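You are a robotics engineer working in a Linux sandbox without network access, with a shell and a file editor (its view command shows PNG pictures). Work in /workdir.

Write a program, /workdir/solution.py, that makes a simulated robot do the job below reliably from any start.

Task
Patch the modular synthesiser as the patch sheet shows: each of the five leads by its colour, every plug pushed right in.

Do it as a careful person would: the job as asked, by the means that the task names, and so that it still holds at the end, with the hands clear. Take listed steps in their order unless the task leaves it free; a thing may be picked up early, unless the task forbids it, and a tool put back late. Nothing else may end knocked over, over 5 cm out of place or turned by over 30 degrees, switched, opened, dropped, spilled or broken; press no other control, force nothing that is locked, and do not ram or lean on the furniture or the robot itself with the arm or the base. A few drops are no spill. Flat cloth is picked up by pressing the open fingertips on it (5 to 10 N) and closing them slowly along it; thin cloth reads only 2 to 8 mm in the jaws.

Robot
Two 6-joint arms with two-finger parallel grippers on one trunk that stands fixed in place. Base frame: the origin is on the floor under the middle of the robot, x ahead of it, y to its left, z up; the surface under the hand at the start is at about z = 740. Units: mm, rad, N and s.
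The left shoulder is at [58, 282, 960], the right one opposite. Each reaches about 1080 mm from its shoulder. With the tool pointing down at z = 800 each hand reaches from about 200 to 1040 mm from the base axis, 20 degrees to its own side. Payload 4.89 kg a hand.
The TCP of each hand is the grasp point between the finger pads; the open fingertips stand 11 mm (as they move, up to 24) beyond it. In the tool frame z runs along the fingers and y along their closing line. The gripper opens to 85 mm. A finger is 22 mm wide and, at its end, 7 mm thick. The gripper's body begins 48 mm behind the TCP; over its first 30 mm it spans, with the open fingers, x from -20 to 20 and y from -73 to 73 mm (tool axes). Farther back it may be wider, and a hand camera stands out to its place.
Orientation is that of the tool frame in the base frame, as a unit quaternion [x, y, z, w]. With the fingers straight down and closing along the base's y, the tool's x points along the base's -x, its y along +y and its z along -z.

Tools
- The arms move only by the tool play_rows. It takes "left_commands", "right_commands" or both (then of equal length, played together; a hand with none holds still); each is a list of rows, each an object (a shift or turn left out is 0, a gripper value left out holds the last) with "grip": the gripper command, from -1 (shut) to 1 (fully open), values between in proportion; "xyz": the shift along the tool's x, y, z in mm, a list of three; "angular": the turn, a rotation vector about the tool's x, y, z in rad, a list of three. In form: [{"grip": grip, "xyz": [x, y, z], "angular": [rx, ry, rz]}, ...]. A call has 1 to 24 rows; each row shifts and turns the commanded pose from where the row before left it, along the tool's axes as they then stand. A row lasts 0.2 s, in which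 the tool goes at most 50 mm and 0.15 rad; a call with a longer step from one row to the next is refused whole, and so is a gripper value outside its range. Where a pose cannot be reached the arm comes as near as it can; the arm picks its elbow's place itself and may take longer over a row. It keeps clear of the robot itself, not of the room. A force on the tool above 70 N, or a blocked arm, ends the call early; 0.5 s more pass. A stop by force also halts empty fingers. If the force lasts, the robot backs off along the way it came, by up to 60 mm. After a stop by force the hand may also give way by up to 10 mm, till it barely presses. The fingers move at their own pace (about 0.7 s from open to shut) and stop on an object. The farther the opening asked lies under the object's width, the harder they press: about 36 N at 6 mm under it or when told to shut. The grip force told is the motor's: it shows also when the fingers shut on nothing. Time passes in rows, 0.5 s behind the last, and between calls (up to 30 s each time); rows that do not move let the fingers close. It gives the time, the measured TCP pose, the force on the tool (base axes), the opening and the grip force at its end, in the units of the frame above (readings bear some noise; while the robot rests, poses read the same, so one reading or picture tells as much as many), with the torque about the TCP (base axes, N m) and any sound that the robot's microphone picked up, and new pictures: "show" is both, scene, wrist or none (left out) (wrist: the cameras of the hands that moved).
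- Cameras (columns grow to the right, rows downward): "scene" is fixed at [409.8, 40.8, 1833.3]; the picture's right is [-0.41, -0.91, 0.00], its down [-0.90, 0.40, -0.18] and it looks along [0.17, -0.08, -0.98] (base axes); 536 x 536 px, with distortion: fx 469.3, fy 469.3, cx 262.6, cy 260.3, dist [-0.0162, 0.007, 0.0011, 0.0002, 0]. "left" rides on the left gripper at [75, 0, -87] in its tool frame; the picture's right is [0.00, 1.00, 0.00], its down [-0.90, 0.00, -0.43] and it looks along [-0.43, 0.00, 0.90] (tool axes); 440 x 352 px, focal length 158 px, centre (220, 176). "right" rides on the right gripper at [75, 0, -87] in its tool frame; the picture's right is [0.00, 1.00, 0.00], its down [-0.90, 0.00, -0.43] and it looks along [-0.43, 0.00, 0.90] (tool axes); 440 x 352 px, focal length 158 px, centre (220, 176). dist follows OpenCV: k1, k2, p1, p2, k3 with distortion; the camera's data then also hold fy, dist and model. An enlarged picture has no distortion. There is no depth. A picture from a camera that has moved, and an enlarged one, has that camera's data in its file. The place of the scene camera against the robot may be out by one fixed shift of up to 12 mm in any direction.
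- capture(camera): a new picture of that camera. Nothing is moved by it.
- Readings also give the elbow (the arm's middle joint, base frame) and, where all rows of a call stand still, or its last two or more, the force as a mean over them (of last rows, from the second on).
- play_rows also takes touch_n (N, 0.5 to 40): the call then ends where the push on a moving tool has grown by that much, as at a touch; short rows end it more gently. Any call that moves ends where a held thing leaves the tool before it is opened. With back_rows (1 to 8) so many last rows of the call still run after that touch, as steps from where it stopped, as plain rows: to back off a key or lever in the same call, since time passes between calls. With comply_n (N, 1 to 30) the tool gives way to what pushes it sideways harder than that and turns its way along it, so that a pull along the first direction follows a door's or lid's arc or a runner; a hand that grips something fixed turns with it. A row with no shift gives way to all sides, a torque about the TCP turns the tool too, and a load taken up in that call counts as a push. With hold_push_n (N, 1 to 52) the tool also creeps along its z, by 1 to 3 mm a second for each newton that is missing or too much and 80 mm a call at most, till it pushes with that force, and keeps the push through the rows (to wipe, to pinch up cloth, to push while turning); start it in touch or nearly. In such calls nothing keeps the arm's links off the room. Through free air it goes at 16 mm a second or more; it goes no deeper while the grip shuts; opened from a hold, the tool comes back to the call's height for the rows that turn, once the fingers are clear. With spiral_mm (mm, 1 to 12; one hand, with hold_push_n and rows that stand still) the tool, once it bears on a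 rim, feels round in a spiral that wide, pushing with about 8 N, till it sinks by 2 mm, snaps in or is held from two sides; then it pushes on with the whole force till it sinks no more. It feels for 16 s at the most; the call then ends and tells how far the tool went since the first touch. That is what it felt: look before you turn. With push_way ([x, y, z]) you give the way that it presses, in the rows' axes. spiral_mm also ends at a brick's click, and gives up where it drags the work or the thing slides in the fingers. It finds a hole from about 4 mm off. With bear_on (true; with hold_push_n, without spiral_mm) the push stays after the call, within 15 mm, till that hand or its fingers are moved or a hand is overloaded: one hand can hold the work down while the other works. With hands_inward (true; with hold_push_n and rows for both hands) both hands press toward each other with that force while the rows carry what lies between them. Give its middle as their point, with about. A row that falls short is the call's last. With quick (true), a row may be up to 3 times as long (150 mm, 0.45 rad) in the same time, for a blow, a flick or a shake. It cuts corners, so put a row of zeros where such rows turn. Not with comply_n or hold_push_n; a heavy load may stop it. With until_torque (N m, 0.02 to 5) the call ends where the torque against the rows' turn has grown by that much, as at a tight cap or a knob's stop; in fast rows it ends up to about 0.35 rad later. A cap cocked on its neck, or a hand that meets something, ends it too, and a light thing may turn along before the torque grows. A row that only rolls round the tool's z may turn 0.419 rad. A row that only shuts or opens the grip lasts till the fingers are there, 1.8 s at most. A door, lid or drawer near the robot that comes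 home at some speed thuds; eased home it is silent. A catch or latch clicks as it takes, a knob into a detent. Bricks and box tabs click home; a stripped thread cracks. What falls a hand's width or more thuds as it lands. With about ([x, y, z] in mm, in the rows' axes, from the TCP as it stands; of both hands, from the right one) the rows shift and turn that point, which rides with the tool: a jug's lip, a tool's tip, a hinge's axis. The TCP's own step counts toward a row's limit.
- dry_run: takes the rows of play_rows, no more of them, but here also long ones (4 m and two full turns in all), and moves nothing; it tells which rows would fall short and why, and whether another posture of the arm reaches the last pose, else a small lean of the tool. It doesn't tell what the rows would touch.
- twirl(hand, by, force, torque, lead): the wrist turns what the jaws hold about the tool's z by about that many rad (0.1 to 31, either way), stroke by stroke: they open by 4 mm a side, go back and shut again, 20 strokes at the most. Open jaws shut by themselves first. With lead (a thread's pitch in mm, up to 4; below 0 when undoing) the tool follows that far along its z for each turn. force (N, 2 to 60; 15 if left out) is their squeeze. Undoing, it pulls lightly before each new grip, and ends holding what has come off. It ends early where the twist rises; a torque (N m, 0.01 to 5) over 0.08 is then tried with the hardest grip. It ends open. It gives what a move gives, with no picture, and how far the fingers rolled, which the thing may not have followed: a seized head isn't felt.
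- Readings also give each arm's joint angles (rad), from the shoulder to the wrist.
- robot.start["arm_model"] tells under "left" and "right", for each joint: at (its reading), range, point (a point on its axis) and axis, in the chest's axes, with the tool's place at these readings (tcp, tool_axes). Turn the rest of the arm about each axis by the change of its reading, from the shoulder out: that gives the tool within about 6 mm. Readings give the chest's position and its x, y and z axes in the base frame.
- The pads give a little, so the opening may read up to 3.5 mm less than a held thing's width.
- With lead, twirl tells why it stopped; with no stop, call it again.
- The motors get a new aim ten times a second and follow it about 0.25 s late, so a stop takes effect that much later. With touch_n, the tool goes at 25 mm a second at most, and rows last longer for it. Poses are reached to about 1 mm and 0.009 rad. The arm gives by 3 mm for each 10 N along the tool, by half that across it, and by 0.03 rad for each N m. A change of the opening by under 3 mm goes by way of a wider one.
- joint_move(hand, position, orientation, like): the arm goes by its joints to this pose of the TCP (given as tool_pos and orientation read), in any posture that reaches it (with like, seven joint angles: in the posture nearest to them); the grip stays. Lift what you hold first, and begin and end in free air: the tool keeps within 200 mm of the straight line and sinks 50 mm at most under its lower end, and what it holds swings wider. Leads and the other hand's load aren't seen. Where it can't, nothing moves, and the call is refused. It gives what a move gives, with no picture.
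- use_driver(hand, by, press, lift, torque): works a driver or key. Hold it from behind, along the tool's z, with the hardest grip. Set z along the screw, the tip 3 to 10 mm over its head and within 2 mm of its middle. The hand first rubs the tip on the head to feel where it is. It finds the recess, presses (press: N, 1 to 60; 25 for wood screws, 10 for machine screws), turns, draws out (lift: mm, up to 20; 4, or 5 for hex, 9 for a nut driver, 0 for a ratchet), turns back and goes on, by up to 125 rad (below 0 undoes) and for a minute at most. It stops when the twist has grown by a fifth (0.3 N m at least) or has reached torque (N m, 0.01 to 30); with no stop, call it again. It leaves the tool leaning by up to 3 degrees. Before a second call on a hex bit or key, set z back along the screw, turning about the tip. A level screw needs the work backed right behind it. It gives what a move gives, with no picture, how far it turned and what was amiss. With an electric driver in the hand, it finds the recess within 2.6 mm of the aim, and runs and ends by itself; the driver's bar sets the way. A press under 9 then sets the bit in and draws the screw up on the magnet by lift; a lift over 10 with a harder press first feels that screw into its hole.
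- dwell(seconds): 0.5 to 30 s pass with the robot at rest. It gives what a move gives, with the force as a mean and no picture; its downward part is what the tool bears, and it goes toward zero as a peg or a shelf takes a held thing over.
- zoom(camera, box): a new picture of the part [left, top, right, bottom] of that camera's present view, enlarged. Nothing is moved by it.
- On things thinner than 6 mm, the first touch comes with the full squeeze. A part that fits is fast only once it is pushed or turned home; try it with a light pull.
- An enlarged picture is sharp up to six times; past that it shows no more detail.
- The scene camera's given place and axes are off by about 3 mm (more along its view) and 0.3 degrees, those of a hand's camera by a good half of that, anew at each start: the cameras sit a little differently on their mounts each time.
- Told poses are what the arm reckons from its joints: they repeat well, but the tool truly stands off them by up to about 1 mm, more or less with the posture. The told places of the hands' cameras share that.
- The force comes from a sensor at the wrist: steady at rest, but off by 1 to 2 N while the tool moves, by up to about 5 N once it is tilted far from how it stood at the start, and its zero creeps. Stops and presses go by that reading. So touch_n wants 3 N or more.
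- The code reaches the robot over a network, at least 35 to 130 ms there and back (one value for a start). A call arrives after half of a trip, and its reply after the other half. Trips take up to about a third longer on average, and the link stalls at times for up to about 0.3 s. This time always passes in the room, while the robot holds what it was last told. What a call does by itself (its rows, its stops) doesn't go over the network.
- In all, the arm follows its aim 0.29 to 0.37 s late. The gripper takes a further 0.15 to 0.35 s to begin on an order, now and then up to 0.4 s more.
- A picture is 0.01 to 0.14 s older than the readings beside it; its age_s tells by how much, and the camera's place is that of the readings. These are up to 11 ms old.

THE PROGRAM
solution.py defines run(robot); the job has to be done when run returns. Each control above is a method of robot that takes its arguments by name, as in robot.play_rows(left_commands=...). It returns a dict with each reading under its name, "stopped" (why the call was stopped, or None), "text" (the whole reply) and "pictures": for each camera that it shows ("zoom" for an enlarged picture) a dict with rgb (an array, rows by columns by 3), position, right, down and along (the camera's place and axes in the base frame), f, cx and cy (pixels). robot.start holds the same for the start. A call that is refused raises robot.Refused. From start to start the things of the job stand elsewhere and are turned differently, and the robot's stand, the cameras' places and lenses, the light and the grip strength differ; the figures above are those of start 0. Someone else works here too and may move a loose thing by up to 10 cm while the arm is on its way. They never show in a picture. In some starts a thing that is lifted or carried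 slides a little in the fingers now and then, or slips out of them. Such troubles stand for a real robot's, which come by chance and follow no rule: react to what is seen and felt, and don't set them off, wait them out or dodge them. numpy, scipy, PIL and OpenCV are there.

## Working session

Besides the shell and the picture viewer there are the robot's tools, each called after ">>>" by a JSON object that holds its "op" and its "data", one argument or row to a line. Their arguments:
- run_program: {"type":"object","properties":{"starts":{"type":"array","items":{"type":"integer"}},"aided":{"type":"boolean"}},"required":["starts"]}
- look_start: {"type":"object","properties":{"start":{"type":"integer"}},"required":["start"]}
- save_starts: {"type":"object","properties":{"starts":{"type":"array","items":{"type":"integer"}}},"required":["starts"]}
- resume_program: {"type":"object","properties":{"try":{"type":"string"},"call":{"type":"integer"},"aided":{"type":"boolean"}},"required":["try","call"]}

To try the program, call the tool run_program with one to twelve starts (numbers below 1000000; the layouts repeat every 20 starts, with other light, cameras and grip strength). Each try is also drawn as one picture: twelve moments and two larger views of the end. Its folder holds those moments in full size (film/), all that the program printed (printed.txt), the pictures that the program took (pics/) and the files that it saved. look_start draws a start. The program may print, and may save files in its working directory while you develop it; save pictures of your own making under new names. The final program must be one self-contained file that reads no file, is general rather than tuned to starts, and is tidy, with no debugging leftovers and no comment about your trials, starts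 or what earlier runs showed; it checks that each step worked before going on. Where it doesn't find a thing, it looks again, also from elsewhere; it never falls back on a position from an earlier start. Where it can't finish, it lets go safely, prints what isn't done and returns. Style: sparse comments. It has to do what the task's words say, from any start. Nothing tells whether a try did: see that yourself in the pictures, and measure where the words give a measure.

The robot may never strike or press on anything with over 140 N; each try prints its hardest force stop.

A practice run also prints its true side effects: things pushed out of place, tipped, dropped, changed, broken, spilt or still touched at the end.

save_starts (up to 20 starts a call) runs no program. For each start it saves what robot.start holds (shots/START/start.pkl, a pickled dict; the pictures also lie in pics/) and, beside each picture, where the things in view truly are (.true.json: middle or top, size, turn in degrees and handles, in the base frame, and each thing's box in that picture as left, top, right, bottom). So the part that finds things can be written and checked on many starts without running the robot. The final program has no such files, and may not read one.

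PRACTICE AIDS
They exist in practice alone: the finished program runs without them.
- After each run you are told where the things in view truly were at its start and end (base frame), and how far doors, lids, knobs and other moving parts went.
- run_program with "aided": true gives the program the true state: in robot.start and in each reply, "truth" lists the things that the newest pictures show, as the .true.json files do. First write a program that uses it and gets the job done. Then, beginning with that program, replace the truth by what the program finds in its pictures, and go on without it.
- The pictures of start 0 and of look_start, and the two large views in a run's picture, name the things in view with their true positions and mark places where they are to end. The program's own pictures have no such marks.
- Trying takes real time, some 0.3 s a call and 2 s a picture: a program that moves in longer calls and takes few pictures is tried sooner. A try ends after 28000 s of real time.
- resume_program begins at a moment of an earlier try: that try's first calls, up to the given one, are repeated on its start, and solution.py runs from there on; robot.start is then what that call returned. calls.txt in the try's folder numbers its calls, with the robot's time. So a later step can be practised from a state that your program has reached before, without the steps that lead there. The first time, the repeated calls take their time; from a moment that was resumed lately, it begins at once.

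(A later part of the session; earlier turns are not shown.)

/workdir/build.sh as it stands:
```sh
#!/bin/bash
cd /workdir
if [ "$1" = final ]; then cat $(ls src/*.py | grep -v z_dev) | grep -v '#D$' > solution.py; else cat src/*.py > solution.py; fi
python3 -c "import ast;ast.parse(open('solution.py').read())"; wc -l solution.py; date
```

```bash
cd /workdir && ./build.sh final && wc solution.py && sed -n 1,520p solution.py
```

```text
1238 solution.py
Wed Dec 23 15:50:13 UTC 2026
 1238  6623 58674 solution.py
"""Patch the modular synthesiser as its patch sheet shows."""

from contextlib import contextmanager, suppress
from functools import partial
from itertools import product

import cv2
import numpy as np
from scipy import ndimage
from scipy.optimize import least_squares
from scipy.spatial.transform import Rotation
from scipy.special import softmax

DEG = np.pi / 180
UP, LEVEL = np.array([0.0, 0.0, 1.0]), np.array([1.0, 1.0, 0.0])
DESK = 740.0
COLOURS = ("yellow", "green", "blue", "red", "white")
TINTS = dict(zip(COLOURS, np.array([(0, 1, -1), (-1, 1, 0), (-1, 0, 1), (1, -1, 0), (1 / 3,) * 3], np.float32)))

# Synthesiser and sheet. Their frames stand on the desk: x into the face, y to the left.
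CASE_WIDTH, CASE_DEPTH, CASE_HEIGHT = 390.0, 112.0, 144.0
MODULE = 61.0
JACK_HEIGHT = 42.0
JACKS = np.array([[0, (5.5 - k) * MODULE / 2, JACK_HEIGHT] for k in range(12)])
SHEET_WIDTH, SHEET_LENGTH, SHEET_LEAN = 420.0, 306.0, 30 * DEG

# Plug. Its frame lies where the pin meets the body, x along the pin.
PIN, BODY, BOOT = 14.0, 24.0, 10.0
BODY_RADIUS, CABLE_RADIUS = 5.0, 2.2

# The hand leans back over the cable, which keeps it off the knobs.
LEAN = 30 * DEG
FINGERTIP = np.array([2.5, 0.0, -26.7])  # the leaning fingers' lowest corner, from the TCP
GRIP_SPOT = -22.5  # where along the plug that corner goes
HANG_BEHIND, HANG_BELOW = 60.0, 394.0  # the free end of a lifted lead, from the TCP

# Balls (x, y, z, radius) that cover the hand and its camera, in the tool's frame.
HAND = np.array([(0, y * side, z, radius) for side in (1, -1) for y, z, radius in
                 ((12, 14, 11), (14, -8, 14), (32, -32, 20), (48, -50, 20), (48, -68, 20))]
                + [(0, 0, -100, 42), (0, 0, -150, 50), (0, 0, -240, 62), (82, 0, -98, 33)], float)

# Edges of an open finger in the tool's frame: both ends, and the way from dark to light.
FINGER_EDGES = np.array([((-12.7, 43.7, -17), (-12.7, 43.7, 4), (0, -1, 0)),
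                         ((-8, 42.6, 10.05), (6, 42.6, 10.05), (0, -1, 0)),
                         ((9.3, 45.5, -24), (9.3, 45.5, 5), (0, 1, 0)),
                         ((9.3, 43, 9.55), (9.3, 44.6, 9.55), (0.8, 0, 0.6)),
                         ((9.3, 46.5, -25.5), (9.3, 49.5, -25.5), (0.7, 0, 0.7)),
                         ((9.3, 50.85, -24), (9.3, 50.85, -2), (0, -1, 0))])


class Trouble(Exception):
    """A step did not work."""


# ---------------------------------------------------------------- geometry

class Frame:
    def __init__(self, origin, axes):
        self.origin = np.array(origin, float)
        self.axes = np.array(axes, float)

    @classmethod
    def level(cls, x, y, z, yaw, pitch=0.0):
        return cls([x, y, z], Rotation.from_euler("ZY", [yaw, -pitch]).as_matrix())

    @property
    def yaw(self):
        return np.arctan2(-self.axes[0, 1], self.axes[1, 1])

    @property
    def pitch(self):
        return np.arcsin(self.axes[2, 0])

    def out(self, points):
        return np.asarray(points) @ self.axes.T + self.origin

    def into(self, points):
        return (np.asarray(points) - self.origin) @ self.axes

    def shifted(self, shift):
        return Frame(self.origin + shift, self.axes)

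    def raised_to(self, height):
        return self.shifted(UP * max(DESK + height - self.origin[2], 0))

    def inverse(self):
        return Frame(-self.origin @ self.axes, self.axes.T)

    def __matmul__(self, other):
        return Frame(self.out(other.origin), self.axes @ other.axes)


def tool_at(position, yaw, lean=LEAN):
    return Frame(position, Frame.level(0, 0, 0, yaw, lean).axes @ np.diag([-1.0, 1.0, -1.0]))


def heading(yaw):
    return np.array([np.cos(yaw), np.sin(yaw), 0.0])


def wrap(angle):
    return (angle + np.pi) % (2 * np.pi) - np.pi


def grid(*axes):
    return np.stack(np.meshgrid(*axes, indexing="ij"), -1).astype(float)


class Picture:
    def __init__(self, data, correction):
        self.rgb = np.asarray(data["rgb"], np.float32)
        self.told = Frame(data["position"], np.array([data["right"], data["down"], data["along"]]).T)
        self.eye = self.told @ correction
        self.f = data["f"]
        self.centre = np.array([data["cx"], data["cy"]])
        self.lightness = np.log(self.rgb.mean(2) + 8)

    def project(self, points):
        local = self.eye.into(points)
        return self.centre + self.f * local[..., :2] / np.maximum(local[..., 2:], 1.0)

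    def sample(self, points, image=None):
        """Values at the given points of the room; NaN outside the picture."""
        image = self.rgb if image is None else image
        pixels = self.project(points).reshape(-1, 2) - 0.5
        count = len(pixels)
        table = np.pad(pixels, ((0, -count % 1024), (0, 0))).reshape(-1, 1024, 2)
        values = cv2.remap(image, np.clip(table, -9, 9999).astype(np.float32), None,
                           cv2.INTER_LINEAR, borderValue=(np.nan,) * 4)
        return values.reshape(-1, *image.shape[2:])[:count].reshape(np.shape(points)[:-1] + image.shape[2:])


# ---------------------------------------------------------------- arms

WRIST_BEHIND, WRIST_ASIDE, WRIST_LINK, ARM_LENGTH = 242.0, 134.0, 100.0, 817.0

# Where an idle hand waits, the right one short of the floor lamp, and its elbow and shoulder then.
RESTS = {1: ((330, 660, 1120), (0, 277, 1355), (183, 358, 960)),
         -1: ((260, -600, 980), (-20, -190, 1300), (188, -369, 960))}


class Arm:
    def __init__(self, robot, name):
        self.robot = robot
        self.name = name
        self.side = 1 if name == "left" else -1
        self.reply = robot.start
        self.base = np.add(robot.start["chest position"], robot.start["arm_model"][name]["point"][0])
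        self.rest = tool_at(RESTS[self.side][0], 20 * DEG * self.side, 0)
        self.ready = tool_at([380, 250 * self.side, DESK + 250], 0, 0)
        self.heard = ""
        self.knocks = 0
        self.correction = Frame(np.zeros(3), np.eye(3))
        self.lens = Picture(robot.start["pictures"][name], self.correction)
        self.mount = self.pose.inverse() @ self.lens.told

    def read(self, what):
        return self.reply[f"{self.name}_{what}"]

    @property
    def pose(self):
        return Frame(self.read("tool_pos"), Rotation.from_quat(self.read("orientation")).as_matrix())

    @property
    def gap(self):
        return self.read("finger_gap")

    @property
    def force(self):
        return np.array(self.read("force"), float)

    def play(self, rows, **options):
        """Plays the rows; tells whether all of them ran."""
        for first in range(0, len(rows), 24):
            self.reply = self.robot.play_rows(**{f"{self.name}_commands": rows[first:first + 24]}, **options)
            self.heard += f" {self.reply.get('heard', '')}"
            if self.reply["stopped"] or "out of reach" in self.reply["text"]:
                return False
        return True

    def bearing(self, tool):
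        """Where the arm points when its tool is there."""
        x, y = (tool.out([0, 0, -WRIST_BEHIND]) - self.base)[:2]
        return np.arctan2(y, x) + self.side * np.arcsin(min(WRIST_ASIDE / np.hypot(x, y), 1))

    def wrist_turn(self, tool):
        return wrap(tool.yaw - self.bearing(tool))

    def forearm_end(self, tool):
        """Points along the joint between forearm and wrist, ending in the forearm."""
        across = heading(self.bearing(tool) + 90 * DEG)
        inward = np.cross(across, tool.axes[:, 2])
        joint = tool.out([0, 0, -WRIST_BEHIND]) + WRIST_LINK * inward / np.linalg.norm(inward)
        return joint + np.outer([0, 0.5, 1], across * self.side * WRIST_ASIDE)

    def clearance(self, tool, solids):
        centres = np.vstack([tool.out(HAND[:, :3]), self.forearm_end(tool)])
        radii = np.r_[HAND[:, 3], 50, 50, 50]
        return min((solid.distance(centres) - radii).min() for solid in solids)

    def reaches(self, tool):
        joint, _, forearm = self.forearm_end(tool)
        hand, elbow, shoulder = RESTS[-self.side]
        wrist = tool.out([0, 0, -WRIST_BEHIND])
        gaps = [((tool.origin - hand) * LEVEL, 240), ((wrist - hand) * LEVEL, 240), (wrist - shoulder, 220),
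                (joint - elbow, 310), ((joint - elbow) * LEVEL, 195)]
        return (200 < np.linalg.norm(forearm - self.base) < ARM_LENGTH - 20 and abs(self.wrist_turn(tool)) < 158 * DEG
                and all(np.linalg.norm(gap) > least for gap, least in gaps))

    def drawn_in(self, tool):
        """The pose, brought as much nearer as the arm's length demands."""
        for _ in range(4):
            span = self.forearm_end(tool)[2] - self.base
            excess = max(np.linalg.norm(span) - (ARM_LENGTH - 20), 0)
            tool = tool.shifted(-excess * span * LEVEL / np.hypot(*span[:2]))
        return tool

    def steps(self, start, goal, step):
        """Poses along the way, swinging round on the side that the wrist allows."""
        swing = self.bearing(goal) + self.wrist_turn(goal) - self.bearing(start) - self.wrist_turn(start)
        swung = Rotation.from_rotvec(swing * UP).as_matrix() @ start.axes
        tilt = Rotation.from_matrix(swung.T @ goal.axes).as_rotvec()
        shift = goal.origin - start.origin
        count = np.ceil(max(np.linalg.norm(shift) / step, (abs(swing) + np.linalg.norm(tilt)) / 0.145) - 1e-6)
        return [Frame(start.origin + part * shift,
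                      Rotation.from_rotvec(part * swing * UP).as_matrix() @ start.axes
                      @ Rotation.from_rotvec(part * tilt).as_matrix())
                for part in np.arange(1, count + 1) / max(count, 1)]

    def feel(self, *goals, step=48.0, settle=0, gap=None, **options):
        """Moves through the goals; tells whether it got there without a stop."""
        rows, here = [], self.pose
        for goal in goals:
            for there in self.steps(here, goal, step):
                change = here.inverse() @ there
                rows.append({"xyz": change.origin.tolist(),
                             "angular": Rotation.from_matrix(change.axes).as_rotvec().tolist()})
                here = there
        rows += [{"xyz": [0.0, 0.0, 0.0]} for _ in range(settle or not rows)]
        if gap is not None:
            rows[0]["grip"] = gap / 42.5 - 1
        return self.play(rows, **options)

    def move(self, *goals, **options):
        if not self.feel(*goals, **options):
            self.knocks += any(word in str(self.reply["stopped"]) for word in ("blocked", "force"))
            raise Trouble(f"the {self.name} arm was stopped: {self.reply['stopped'] or 'out of reach'}")

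    def press(self, way, force, **options):
        self.feel(settle=6, hold_push_n=force, push_way=(way @ self.pose.axes).tolist(), **options)

    def set_gap(self, gap):
        self.play([{"grip": gap / 42.5 - 1}])

    def pixel_of(self, points):
        local = (self.pose @ self.mount @ self.correction).into(points)
        return self.lens.centre + self.lens.f * local[..., :2] / np.maximum(local[..., 2:], 1.0)

    def enlarge(self, pixel, times):
        half = self.lens.centre / times
        middle = np.clip(pixel, half, 2 * self.lens.centre - half)
        box = np.r_[middle - half, middle + half].tolist()
        return Picture(self.robot.zoom(camera=self.name, box=box)["pictures"]["zoom"], self.correction)

    def look_at(self, point, times):
        return self.enlarge(self.pixel_of(point), times)

    def calibrate(self):
        """Measures from the open fingers how the camera sits on the hand."""
        edges = np.concatenate([FINGER_EDGES, FINGER_EDGES * [1, -1, 1]])
        points, ways = np.linspace(edges[:, 0], edges[:, 1], 12), edges[:, 2]
        steps = np.arange(-5, 6)
        for pose in (self.pose, self.ready):
            self.move(pose, gap=85, settle=1)
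            tool = self.pose
            picture = self.look_at(tool.out([0, 0, -8]), 2.3)
            image = cv2.GaussianBlur(picture.lightness, (0, 0), 1)
            shift = np.zeros(3)
            for size in (1.4, 0.4, 0.1):
                shifts = shift + grid(steps, steps, steps).reshape(-1, 3) * size
                light, dark = (picture.sample(tool.out(points + shifts[:, None, None] + band * ways), image)
                               for band in (size + 0.2, -size - 0.2))
                contrast = np.nan_to_num(light - dark).mean((1, 2))
                shift = shifts[contrast.argmax()]
            if contrast.max() > 0.2:
                self.correction = Frame(-shift @ self.mount.axes, np.eye(3))
                return


# ---------------------------------------------------------------- panel and sheet

def panel_pattern(top=150):
    """Points of the front, up to that height, and whether they are light (1) or dark (-1)."""
    points, shades = [], []
    for module in range(6):
        shade = -1 if module % 2 else 1
        middle = (2.5 - module) * MODULE
        spots = [(0, y, z, shade) for y in (-27, -14, 0, 14, 27) for z in (26, 71)]
        spots += [(0, y, z, shade) for y in (-27, 27) for z in (42, 116)]
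        spots += [(0, y, z, shade) for y in (-10, 10) for z in (17, 138)]
        spots += [(x, y, z, -1) for y in (-10, 10) for x, z in ((0, 8), (6, 143))]
        points += [(x, middle + y, z) for x, y, z, _ in spots if z < top]
        shades += [shade for _, _, z, shade in spots if z < top]
    return np.array(points, float), np.array(shades, float)


def on_sheet(across, down):
    """A place on the sheet, in mm from its top left corner, in the sheet's frame."""
    rise = SHEET_LENGTH - np.asarray(down, float)
    return np.stack(np.broadcast_arrays(rise * np.sin(SHEET_LEAN), SHEET_WIDTH / 2 - across,
                                        rise * np.cos(SHEET_LEAN)), -1)


def pattern_match(picture, image, pattern, places):
    points, shades = pattern
    cos, sin = np.cos(places[:, 2:]), np.sin(places[:, 2:])
    x = places[:, :1] + cos * points[:, 0] - sin * points[:, 1]
    y = places[:, 1:2] + sin * points[:, 0] + cos * points[:, 1]
    values = picture.sample(np.stack([x, y, DESK + points[:, 2] + 0 * x], -1), image)
    values = np.nan_to_num(values, nan=float(np.median(image)))
    values -= values.mean(1, keepdims=True)
    shades = (shades - shades.mean()) / shades.std()
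    return (values * shades).mean(1) / np.sqrt(values.var(1) + 0.01)


def find_pattern(picture, image, pattern, xs, ys, yaws):
    """The frame on the desk where the pattern fits best, and how well it does."""
    rough = cv2.GaussianBlur(image, (0, 0), 1.5)
    places = grid(yaws, xs, ys)[..., [1, 2, 0]].reshape(len(yaws), -1, 3)
    scores = np.array([pattern_match(picture, rough, pattern, some) for some in places])
    best = places.reshape(-1, 3)[scores.argmax()]
    steps = np.arange(-4, 5)
    for size in (3.0, 1.0, 0.4):
        places = best + grid(steps, steps, steps * 0.3 * DEG).reshape(-1, 3) * size
        scores = pattern_match(picture, rough, pattern, places)
        best = places[scores.argmax()]
    return Frame.level(best[0], best[1], DESK, best[2]), scores.max()


def find_holes(picture, panel, jacks, reach):
    """Where the holes of these jacks show, as points of the panel's plane."""
    scale, margin = 4, 7
    offsets = np.arange(-(reach + margin) * scale, (reach + margin) * scale + 1) / scale
    near = np.arange(-margin * scale, margin * scale + 1) / scale
    radius = np.hypot(*np.meshgrid(near, near))
    template = np.clip((radius - 1.7) / 1.0, 0, 1).astype(np.float32)
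    ring = (radius < 6).astype(np.float32)
    found = {}
    for jack in jacks:
        patch = picture.sample(panel.out(JACKS[jack] + grid([0], offsets, offsets)[0]), picture.lightness)
        if np.isnan(patch).any():
            continue
        match = np.nan_to_num(cv2.matchTemplate(patch, template, cv2.TM_CCOEFF_NORMED, mask=ring), posinf=0)
        row, column = np.unravel_index(match.argmax(), match.shape)
        if match.max() < 0.75 or not (0 < row < len(match) - 1 and 0 < column < len(match) - 1):
            continue
        peak = [row + parabola_top(match[row - 1:row + 2, column]),
                column + parabola_top(match[row, column - 1:column + 2])]
        found[jack] = panel.out(JACKS[jack] + np.r_[0, np.array(peak) / scale - reach])
    return found


def parabola_top(three):
    return (three[2] - three[0]) / max(2 * (2 * three[1] - three[0] - three[2]), 1e-9)


def fit_panel(views, panel, doubts):
    """The panel's frame that best explains the holes seen; doubts are those of x, y, z and yaw."""
    def moved(change):
        return panel @ Frame.level(*change * doubts)

    def errors(change):
        parts = [change]
        for picture, holes in views:
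            seen = picture.eye.into(np.reshape(list(holes.values()), (-1, 3)))
            due = picture.eye.into(moved(change).out(JACKS[list(holes)]))
            parts.append((due[:, :2] - seen[:, :2] * due[:, 2:] / seen[:, 2:]).ravel() / 0.3)
        return np.concatenate(parts)

    result = least_squares(errors, np.zeros(4), loss="soft_l1")
    return moved(result.x)


def sheet_pattern():
    """Points just inside (1) and outside (-1) the sheet's top and sides."""
    across, down = np.linspace(10, SHEET_WIDTH - 10, 21), np.linspace(10, 190, 10)
    points, shades = [], []
    for inset in (2, 6, -2, -6):
        points += [on_sheet(across, inset), on_sheet(inset, down), on_sheet(SHEET_WIDTH - inset, down)]
        shades += [np.sign(inset)] * (len(across) + 2 * len(down))
    return np.vstack(points), np.array(shades, float)


def read_patch(picture, sheet):
    """The two jacks of each colour, from the row of dots drawn on the sheet."""
    cells = grid(np.arange(55, 125), np.arange(-8, SHEET_WIDTH + 8))
    strip = picture.sample(sheet.out(on_sheet(cells[..., 1], cells[..., 0])))
    if np.isnan(strip).any():
        raise Trouble("the patch sheet is not wholly in view")
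    paper = ndimage.median_filter(np.percentile(strip, 65, axis=0), (41, 1))
    ratio = (strip / paper).astype(np.float32)
    tints = ndimage.gaussian_filter(colour_strengths(ratio)[..., :4], (2, 2, 0))
    dots = ndimage.gaussian_filter(np.clip(tints.max(2) * 3, 0, 1), 1.5)

    # The dots are evenly spaced, and are where the drawn leads end above.
    fits = grid(np.arange(18, 40), np.arange(-4, 5), np.arange(-8, 9), np.arange(32, 35, 0.25)).reshape(-1, 4)
    steps = np.arange(12) - 5.5
    rows = np.rint(fits[:, :1] + fits[:, 1:2] * steps / 5.5).astype(int)
    columns = np.rint(SHEET_WIDTH / 2 + 8 + fits[:, 2:3] + fits[:, 3:] * steps).astype(int)
    best = (dots[rows, columns] - dots[rows - 9, columns]).sum(1).argmax()
    rows, columns = rows[best], columns[best]

    tint = tints[rows, columns]
    plain = tint.max(1) < 0.2
    patch = {colour: np.flatnonzero(~plain & (tint.argmax(1) == index)).tolist()
             for index, colour in enumerate(COLOURS[:4])}
    # A white lead differs from the paper by its brightness and by its outline under the dot.
    grey = ratio.mean(2)
    white = {jack: grey[row - 2:row + 3, column - 2:column + 3].mean()
             + 2 * grey[row + 9:row + 22, column - 10:column + 11].std(1).mean()
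             for jack, (row, column) in enumerate(zip(rows, columns)) if plain[jack]}
    patch["white"] = sorted(sorted(white, key=white.get)[-2:])
    if any(len(jacks) != 2 for jacks in patch.values()):
        raise Trouble("the patch sheet could not be read")
    return patch


# ---------------------------------------------------------------- leads

def colour_strengths(ratio):
    """From colours relative to a grey ground: how much of each lead's colour there is, 0 to 1."""
    r, g, b = np.moveaxis(ratio, -1, 0)
    strengths = [(np.minimum(r, g) - b) / 1.0,
                 (g - np.maximum(r, b)) / 0.4,
                 (b - (r + g) / 2) / 0.7,
                 (r - g - np.maximum(g - b, 0)) / 0.8,
                 (ratio.min(-1) - 1) / 0.7]
    return np.clip(np.stack(strengths, -1), 0, 1).astype(np.float32)


def ground_colour(picture, distance):
    """The picture without the leads."""
    height, width = picture.rgb.shape[:2]
    shrink = min(distance / picture.f / 2.5, 1)
    small = cv2.resize(picture.rgb, None, fx=shrink, fy=shrink, interpolation=cv2.INTER_AREA)
    padded = np.pad(small.round().astype(np.uint8), ((10, 10), (10, 10), (0, 0)), "reflect")
    return cv2.resize(cv2.medianBlur(padded, 21)[10:-10, 10:-10].astype(np.float32), (width, height))


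def plug_outline(view, pitch=0.0):
    """Points and normals of a plug's sides, front, shoulder and boot, as seen along view."""
    along = np.array([np.cos(pitch), 0, np.sin(pitch)])
    side = np.cross(view, along)
    side /= np.linalg.norm(side)
    ahead = np.cross(side, view / np.linalg.norm(view))
    over = np.cross(along, side)
    over *= 1 if over @ ahead >= 0 else -1

    def edge(places):
        points = [x * along + sign * y * side + z * over for x, y, z, _ in places for sign in (1, -1)]
        normals = [sign * np.cos(turn * DEG) * side + np.sin(turn * DEG) * ahead
                   for *_, turn in places for sign in (1, -1)]
        return np.array(points), np.array(normals)

    return [edge([(x, BODY_RADIUS, 0, 0) for x in np.linspace(2 - BODY, -2, 8)]),
            edge([(-0.2, y, np.sqrt(4.8 ** 2 - y ** 2), 80) for y in (2.0, 2.5, 3.0, 3.5)]),
            edge([(-BODY, y, -np.sqrt(4.8 ** 2 - y ** 2), -70) for y in (4.0, 4.4)]),
            edge([(-BODY - x, 3.5 - 0.075 * x, 0, 0) for x in (6, 8, 10)])]


def outline_contrast(sample, outline, frame, changes, band):
    """For each change (x, y, yaw) of the frame: the step in colour across each part of the outline."""
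    cos, sin = np.cos(changes[:, 2:]), np.sin(changes[:, 2:])
    contrasts = []
    for points, normals in outline:
        sides = []
        for x, y, z in ((points - band * normals).T, (points + band * normals).T):
            moved = np.stack([changes[:, :1] + cos * x - sin * y, changes[:, 1:2] + sin * x + cos * y, z + 0 * cos], -1)
            sides.append(np.nan_to_num(sample(frame.out(moved))).mean(1))
        contrasts.append(sides[0] - sides[1])
    return np.array(contrasts).T


def refine_plug(sample, view, plug, sizes, pitches=(0.0,)):
    """Fits a plug's frame to its outline; also gives the contrast of the outline's parts."""
    steps = np.arange(-4, 5)
    for size in sizes:
        changes = grid(steps, steps, steps * 2.5 * DEG).reshape(-1, 3) * size
        changes[:, 1] += changes[:, 2] * BODY / 2
        contrast = np.array([outline_contrast(sample, plug_outline(view @ plug.axes, pitch), plug, changes,
                                              0.7 + 0.6 * sizes[-1] + 0.5 * size) for pitch in pitches])
        weights = softmax(contrast @ [3, 2, 1, 1] * 30)
        x, y, yaw = weights.sum(0) @ changes
        plug = plug @ Frame.level(x, y, 0, yaw)
    return plug @ Frame.level(0, 0, 0, 0, weights.sum(1) @ pitches), np.tensordot(weights, contrast)


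def triangulate(eyes, plugs):
    """A plug's frame in space, from the frames that fit it as each of two eyes sees it."""
    rays = np.array([plug.origin - eye for eye, plug in zip(eyes, plugs)])
    lengths = np.linalg.lstsq(rays.T * [1, -1], eyes[1] - eyes[0], rcond=None)[0]
    along = np.cross(*np.cross(rays, [plug.axes[:, 0] for plug in plugs]))
    x, y, z = along * np.sign(along @ plugs[0].axes[:, 0])
    return Frame.level(*(eyes + lengths[:, None] * rays).mean(0), np.arctan2(y, x), np.arctan2(z, np.hypot(x, y)))


def plug_depth(picture, seat, colour):
    """How far beyond its seat the plug of this colour stands; None if it isn't in the jack."""
    desk = picture.sample(seat.out(grid(np.arange(-55, -35, 2), np.arange(-30, 31, 2), [0])))
    ratio = (picture.rgb + 4) / (np.nanmedian(desk.reshape(-1, 3), 0) + 4)
    strength = colour_strengths(ratio)[..., COLOURS.index(colour)].copy()
    plug, contrast = refine_plug(lambda points: picture.sample(points, strength), seat.origin - picture.eye.origin,
                                 seat @ Frame.level(-4, 0, 0, 0), [2, 0.7, 0.2])
    depth, aside, _ = seat.into(plug.origin)
    return depth if contrast[[0, 3]].min() > 0.35 and abs(aside) < 3 and depth > 2 - PIN else None


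class Plan:
    """Part of the desk as a hand sees it from above, at 1 mm a cell."""
```

```bash
cd /workdir && sed -n 520,880p solution.py
```

```text
    def __init__(self, arm, panel, solids, low, high):
        self.frame = Frame([*panel.out([*low, 0])[:2], DESK + BODY_RADIUS - 1], panel.axes)
        shape = np.subtract(high, low).astype(int)
        points = self.frame.out(grid(np.arange(shape[0]), np.arange(shape[1]), [0])[:, :, 0])
        eye = arm.pose.out(arm.mount.origin)
        height = eye[2] - DESK
        times = height / arm.lens.f / 0.72
        tile = 2 * arm.lens.centre / times - 3
        pixels = arm.pixel_of(points)
        # The fingers take up the picture from a little under its middle.
        pixels = pixels.reshape(-1, 2).clip(2, arm.lens.centre * [2, 1.11] - 2)
        first, last = pixels.min(0), pixels.max(0)
        middles = [np.linspace(b - size / 2, a + size / 2, int(np.ceil((b - a + 0.1) / size)))
                   for a, b, size in zip(first, last, tile)]

        layers = np.full((*shape, 8), np.nan, np.float32)
        for middle in grid(*middles).reshape(-1, 2):
            picture = arm.enlarge(middle, times)
            ground = ground_colour(picture, height)
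            seen = np.dstack([colour_strengths((picture.rgb + 4) / (ground + 4)), ground])
            layers = np.where(np.isnan(layers), picture.sample(points, seen), layers)

        hidden = np.isnan(layers[..., 0]).astype(np.uint8)
        for solid in solids:
            corners = solid.corners()
            shadow = eye + (corners - eye) * (eye[2] - self.frame.origin[2]) / np.maximum(eye[2] - corners[:, 2:], 20)
            hull = cv2.convexHull(np.rint(self.frame.into(shadow)[:, 1::-1]).astype(np.int32))
            cv2.fillConvexPoly(hidden, hull, 1)
            cv2.polylines(hidden, [hull], True, 1, 9)
        ground = np.log(np.nan_to_num(layers[..., 5:]) + 4)
        hue = ground[..., 0] - ground[..., 2]
        off_desk = (hidden == 0) & (np.abs(hue - np.median(hue[hidden == 0])) > 0.38)
        labels, _ = ndimage.label((hidden == 0) & ~ndimage.binary_dilation(off_desk, iterations=5))
        hidden = labels != np.bincount(labels[labels > 0], minlength=2)[1:].argmax() + 1
        self.strength = np.where(hidden[..., None], 0, layers[..., :5])
        self.hidden = hidden
        self.taken = (hidden | (ndimage.gaussian_filter(self.strength.max(2), 0.7) > 0.4)).astype(np.float32)

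    def sample(self, image, points, outside=0.0):
        cells = np.moveaxis(self.frame.into(points)[..., :2], -1, 0)
        return ndimage.map_coordinates(image, cells, order=1, cval=outside)

    def lead(self, colour):
        """The cells that show this lead, and in how many pieces other leads cut it."""
        labels, _ = ndimage.label(self.strength[..., COLOURS.index(colour)] > 0.4, np.ones((3, 3)))
        sizes = [np.hypot(rows.stop - rows.start, columns.stop - columns.start)
                 for rows, columns in ndimage.find_objects(labels)]
        pieces = 1 + np.flatnonzero(np.array(sizes) > 36)
        return np.isin(labels, pieces), len(pieces)

    def middle(self, colour):
        return self.frame.out([*np.argwhere(self.lead(colour)[0]).mean(0), 0])

    def part_at(self, colour, solid):
        """The cells of a lead that lie a short way along it from where it meets the solid."""
        cells, _ = self.lead(colour)
        distance = np.zeros(cells.shape)
        distance[cells] = solid.distance(self.frame.out(np.pad(np.argwhere(cells), ((0, 0), (0, 1)))))
        part = ndimage.binary_dilation(cells & (distance < 10), np.ones((3, 3)), iterations=130, mask=cells)
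        return np.float32(part & (distance[part] > 30).any())

    def plugs(self, colour):
        strength = self.strength[..., COLOURS.index(colour)]
        cells = np.argwhere(ndimage.distance_transform_edt(self.lead(colour)[0]) > 3.9)
        yaws = np.tile(np.arange(0, 360, 6) * DEG, len(cells))
        middles = np.repeat(cells, 60, 0)
        changes = np.c_[middles + np.c_[np.cos(yaws), np.sin(yaws)] * BODY / 2, yaws]

        def sample(points):
            return self.sample(strength, points)

        contrast = outline_contrast(sample, plug_outline(-UP), self.frame, changes, 2.0)
        scores = np.where((contrast > [0.45, 0.3, 0.35, 0.6]).all(1), contrast @ [3, 2, 1, 1] / 7, 0)
        found = []
        while len(found) < 2 and scores.max(initial=0) > 0.62:
            best = scores.argmax()
            plug = self.frame @ Frame.level(*changes[best, :2], 1, changes[best, 2])
            found.append(refine_plug(sample, -UP, plug, [0.4])[0])
            x, y, _ = plug.into(self.frame.out(np.pad(middles, ((0, 0), (0, 1))))).T
            scores[(np.abs(x + BODY / 2) < BODY) & (np.abs(y) < BODY_RADIUS + 1)] = 0
        return found

    def strands(self, colour):
        """Frames along the lead's cable, x along it."""
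        cells, _ = self.lead(colour)
        strength = self.strength[..., COLOURS.index(colour)]
        xx, xy, yy = (ndimage.gaussian_filter(strength, 2.5, order=order) for order in ((2, 0), (1, 1), (0, 2)))
        thick = ndimage.binary_dilation(ndimage.distance_transform_edt(cells) > 3.9, iterations=14)
        ridge = np.where(cells & ~thick, -xx - yy, 0)
        found = []
        while ridge.max() > 0.04:
            x, y = np.unravel_index(ridge.argmax(), ridge.shape)
            yaw = np.arctan2(2 * xy[x, y], xx[x, y] - yy[x, y]) / 2
            found.append(self.frame @ Frame.level(x, y, 0, yaw))
            ridge[max(x - 5, 0):x + 6, max(y - 5, 0):y + 6] = 0
        return found

    def finger_room(self, spot, radius):
        """How far to both sides of a gripping spot the desk is bare."""
        offsets = np.arange(radius + 3.5, 30.0)
        length = min(1.6 * radius / np.tan(LEAN + spot.pitch), 22)
        cells = grid(np.arange(-2 - radius, 2 + length), offsets, [0])[:, :, 0]
        taken = sum(self.sample(self.taken, spot.out(cells * [1, sign, 1]), 1.0).sum(0) for sign in (1, -1))
        return offsets[taken > 1].min(initial=offsets[-1])

    def free_radius(self, colour):
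        """For each cell, the distance to anything but this lead."""
        own = ndimage.binary_dilation(self.strength[..., COLOURS.index(colour)] > 0.25, iterations=3)
        return ndimage.distance_transform_edt(~self.hidden & ((self.taken == 0) | own))


class Solid:
    """A block on the desk whose front may lean back."""

    def __init__(self, frame, front, back, width, height, lean=0.0):
        self.frame, self.front, self.back = frame, front, back
        self.width, self.height, self.lean = width, height, lean

    def corners(self):
        top = self.front + self.height * np.tan(self.lean)
        profile = [(self.front, 0), (self.back, 0), (top, self.height), (self.back, self.height)]
        return self.frame.out([(x, side * self.width / 2, z) for x, z in profile for side in (1, -1)])

    def distance(self, points):
        x, y, z = self.frame.into(points).T
        before = (self.front - x) * np.cos(self.lean) + z * np.sin(self.lean)
        gaps = [np.maximum(before, x - self.back), np.abs(y) - self.width / 2, z - self.height]
        return np.linalg.norm(np.maximum(gaps, 0), axis=0)


# ---------------------------------------------------------------- the job

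def tool_for(spot):
    """The pose that grips at this spot, with the fingertips on the desk."""
    return Frame([*spot.origin[:2], DESK], spot.axes) @ tool_at(-FINGERTIP, 0)


def grip_spot(plug):
    return plug @ Frame.level(GRIP_SPOT, 0, -BODY_RADIUS, 0)


class Job:
    def __init__(self, robot):
        self.arm, self.idle = Arm(robot, "left"), Arm(robot, "right")
        self.panel = self.sheet = None
        self.patch = {}
        self.seated = set()
        self.inspected = self.panel_moved = False
        self.refuge = None  # where what the hand holds can be put down
        self.laid = {}
        self.cleared = self.failed = None
        self.proud = {}
        self.tried, self.pushed_again = [], []
        self.setbacks = dict.fromkeys(COLOURS, 0)
        self.troubles = 0
        plug = Frame.level(0, 0, DESK + BODY_RADIUS, 0)
        self.grip = plug.inverse() @ tool_for(grip_spot(plug))

    @property
    def solids(self):
        """The synthesiser, its sheet, and the room left for the mixer's sheet and for the floor lamp."""
        left, right = (Frame(self.panel.origin + [0, y, 0], np.eye(3)) for y in (720, -765))
        return [Solid(self.panel, -14, CASE_DEPTH, CASE_WIDTH, CASE_HEIGHT),
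                Solid(self.sheet, 0, 195, SHEET_WIDTH, 265, SHEET_LEAN),
                Solid(left, 100, 400, 400, 265), Solid(right, -20, 120, 100, 440)]

    def facing(self, x, y, z, lean=LEAN):
        """A pose of the tool, given in the panel's frame."""
        return tool_at(self.panel.out([x, y, z]), self.panel.yaw, lean)

    def at_jack(self, jack, back, aside=0.0, up=0.0):
        """The pose of the tool with its plug that far from being seated."""
        return self.panel @ Frame.level(*(JACKS[jack] + [-back, aside, up]), 0) @ self.grip

    def travel(self, goal, **options):
        """Goes to a pose, over the top where the straight way isn't free."""
        arm = self.arm
        for height in (0, 140, 240, 340):
            ends = [arm.drawn_in(end.raised_to(height)) for end in (arm.pose, goal)]
            if all(arm.clearance(pose, self.solids) > 12 for pose in arm.steps(*ends, 30)):
                break
        arm.move(*ends, goal, **options)

    def swap_arms(self):
        self.travel(self.arm.ready)
        self.arm.move(self.arm.rest)
        self.arm, self.idle = self.idle, self.arm
        self.arm.move(self.arm.ready)

    @contextmanager
    def touch_case(self, *path):
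        """The idle hand follows the path, feeling for the case on its last leg, and goes back afterwards."""
        helper, back = self.idle, []
        try:
            for pose in path[:-1]:
                helper.move(pose, gap=0)
                back.insert(0, pose)
            if helper.feel(path[-1], step=2.5, touch_n=4):
                self.panel_moved = True
                raise Trouble("the synthesiser has been moved")
            yield helper
        finally:
            helper.move(*back, helper.rest)

    # ------------------------------------------------------------ looking

    def find_panel(self):
        arm = self.arm
        for x, y, z in ((430, 40, 330), (360, 140 * arm.side, 400), (480, -60 * arm.side, 340)):
            arm.move(arm.pose.raised_to(300), tool_at([x, y, DESK + z], 0), gap=85, settle=1)
            picture = arm.look_at([x + 230, y, DESK + 70], 1.3)
            panel, match = find_pattern(picture, picture.lightness, panel_pattern(), np.arange(450, 900, 10),
                                        np.arange(-280, 360, 8), np.arange(-28, 29, 4) * DEG)
            if match < 0.7:
                continue
            views = []
            for y in (90, -90):
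                arm.move(tool_at(panel.out([-110, y, 180]), panel.yaw), settle=1)
                picture = arm.look_at(panel.out([0, y, JACK_HEIGHT]), 3)
                views.append((picture, find_holes(picture, panel, set(range(12)) - self.seated, 10)))
            if sum(len(holes) for _, holes in views) >= 2:
                self.panel = fit_panel(views, panel, [5, 5, 1, DEG])
                self.panel_moved = False
                return
        raise Trouble("the synthesiser was not found")

    def read_sheet(self):
        arm = self.arm
        for x, y, z in ((-30, 0, 400), (-60, 90, 430), (-60, -90, 430), (-130, 0, 460)):
            arm.move(self.facing(x, y, z, 40 * DEG), settle=1)
            picture = arm.look_at(self.panel.out([250, y, 190]), 1.4)
            near = self.panel.out([110, 0, 0])
            sheet, match = find_pattern(picture, np.log(picture.rgb[..., 2] + 8), sheet_pattern(),
                                        near[0] + np.arange(-40, 240, 8), near[1] + np.arange(-280, 280, 8),
                                        np.arange(-24, 25, 4) * DEG)
            if match < 0.55:
                continue
            picture = arm.look_at(sheet.out(on_sheet(SHEET_WIDTH / 2, 85)), 2.0)
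            try:
                self.patch, self.sheet = read_patch(picture, sheet), sheet
                return
            except Trouble:
                continue
        raise Trouble("the patch sheet could not be read")

    def survey(self, far=False):
        """A plan of the desk's middle and the working arm's near or far side; from elsewhere after a setback."""
        arm = self.arm
        x, y = ((-35, 240), (0, 260), (-60, 200))[self.troubles % 3]
        self.travel(arm.drawn_in(self.facing(x, (y - 380 * far) * arm.side, 480, 0)), gap=85, settle=1)
        sides = np.sort(np.array([-450, 200] if far else [-230, 560]) * arm.side)
        return Plan(arm, self.panel, self.solids, (-400, sides[0]), (310, sides[1]))

    def survey_round(self, place):
        x, y, _ = self.panel.into(place)
        self.travel(self.arm.drawn_in(self.facing(x + 50, y, 280, 0)), gap=85, settle=1)
        return Plan(self.arm, self.panel, self.solids, (x - 110, y - 150), (x + 130, y + 150))

    def inspect(self):
        """Looks which jacks have their plug; gives those whose plug stands out, and how far."""
        arm = self.arm
        colours = {jack: colour for colour, jacks in self.patch.items() for jack in jacks}
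        depths = {}
        for aside, half in product((0, 70, -70), np.array_split(sorted(colours), 2)):
            jacks = [jack for jack in half.tolist() if not aside or jack in self.seated - set(depths)]
            if not jacks:
                continue
            y = JACKS[jacks, 1].mean()
            self.travel(arm.drawn_in(self.facing(-30, y + aside, 190, 10 * DEG)), gap=85, settle=1)
            picture = arm.look_at(self.panel.out([-20, y, JACK_HEIGHT]), 3)
            for jack in jacks:
                depth = plug_depth(picture, self.panel @ Frame.level(*JACKS[jack], 0), colours[jack])
                if depth is not None:
                    depths[jack] = depth
        self.seated = set(depths)
        home = np.clip(np.median([0, *depths.values()]), -1, 2)
        return {jack: home - depth for jack, depth in depths.items() if home - depth > 1.6}

    # ------------------------------------------------------------ picking up

    def holds(self, arm, plan, spots, radius):
        """Those spots that the arm can grip, as (merit, spot)."""
        options = []
        for spot in spots:
            tool = tool_for(spot)
            room = plan.finger_room(spot, radius)
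            clearance = arm.clearance(tool, self.solids)
            tries = sum(np.hypot(*(spot.origin - place)[:2]) < 12 for place in self.tried)
            if room > radius + 11 and clearance > 6 and tries < 2 and arm.reaches(tool.shifted(UP * 50)):
                merit = room / 15 + min(clearance, 40) / 25 - abs(arm.wrist_turn(tool)) / 3 - 3 * tries
                options.append((merit, spot))
        return options

    def plug_holds(self, arm, plan, colour):
        return self.holds(arm, plan, [grip_spot(plug) for plug in plan.plugs(colour)], BODY_RADIUS)

    def caught(self, arm, plan, colour):
        """The part of a lead next to where it runs under the case at the arm's end."""
        end = self.panel @ Frame.level(0, (CASE_WIDTH / 2 - 20) * arm.side, 0, 0)
        return plan.part_at(colour, Solid(end, -14, CASE_DEPTH, 40, CASE_HEIGHT))

    def cable_holds(self, arm, plan, colour):
        strands = plan.strands(colour)
        spots = [strand @ Frame.level(0, 0, 0, turn, pitch)
                 for strand in strands for turn in (0, np.pi) for pitch in (0, -22 * DEG) if len(strands) > 10]
        caught = self.caught(arm, plan, colour)
        return [(merit + spot.pitch - 2 * plan.sample(caught, spot.origin[None])[0], spot)
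                for merit, spot in self.holds(arm, plan, spots, CABLE_RADIUS)]

    def close_on(self, radius):
        self.arm.set_gap(0)
        self.check_held(radius)

    def check_held(self, radius=BODY_RADIUS):
        if abs(self.arm.gap - 2 * radius) > (2.5 if radius == BODY_RADIUS else 3.6):
            raise Trouble(f"the grip is lost, the fingers stand at {self.arm.gap} mm")

    def pick_up(self, spot, radius, rise=0.0):
        """Feels for the desk and grips that much above it."""
        arm = self.arm
        tool = tool_for(spot)
        arm.move(tool.shifted(UP * 62), tool.shifted(UP * 22), gap=2 * radius + 7)
        if arm.feel(tool.shifted(UP * 6), step=5.5, touch_n=6):
            arm.feel(tool.shifted(UP * -6), step=1.5, touch_n=4)
        if arm.pose.origin[2] - tool.origin[2] > 2.4:
            arm.move(arm.pose.shifted(UP * 70))
            raise Trouble("something lies under the fingers")
        if rise > 1.2:
            arm.move(arm.pose.shifted(UP * rise))
        self.refuge = tool
        self.close_on(radius)
        self.tried.pop()

    def sight_plug(self, colour, spot):
        """Measures a plug on the desk in two close views."""
        arm = self.arm
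        above = tool_for(spot).shifted(UP * 70)
        pairs = [[above @ Frame.level(0, middle + half, 0, 0) for half in (55, -55)] for middle in (0, 55, -55)]
        pair = max(pairs, key=lambda pair: min(min(arm.clearance(pose, self.solids), 15) - 50 * (not arm.reaches(pose))
                                               for pose in pair))
        plug = spot @ Frame.level(-GRIP_SPOT, 0, BODY_RADIUS, 0)
        eyes, plugs = [], []
        for pose, go in zip(pair, (self.travel, arm.move)):
            go(arm.drawn_in(pose), gap=40, settle=1)
            picture = arm.look_at(spot.origin, 4.5)
            view = plug.out([-BODY / 2, 0, 0]) - picture.eye.origin
            tint = np.log(picture.rgb + 12) @ TINTS[colour]
            plug, contrast = refine_plug(partial(picture.sample, image=tint), view, Frame.level(*plug.origin, plug.yaw),
                                         [2, 0.7, 0.25], np.arange(-32, 13, 4) * DEG)
            if contrast.min() < 0.25:
                raise Trouble(f"the {colour} plug is not where it was seen")
            eyes.append(picture.eye.origin)
            plugs.append(plug)
        return triangulate(np.array(eyes), plugs)

    def take_plug(self, colour, spot):
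        self.tried.append(spot.origin)
        plug = self.sight_plug(colour, spot)
        if not (-28 * DEG < plug.pitch < 15 * DEG and DESK < plug.origin[2] < DESK + 18
                and self.arm.clearance(tool_for(grip_spot(plug)), self.solids) > 0):
```

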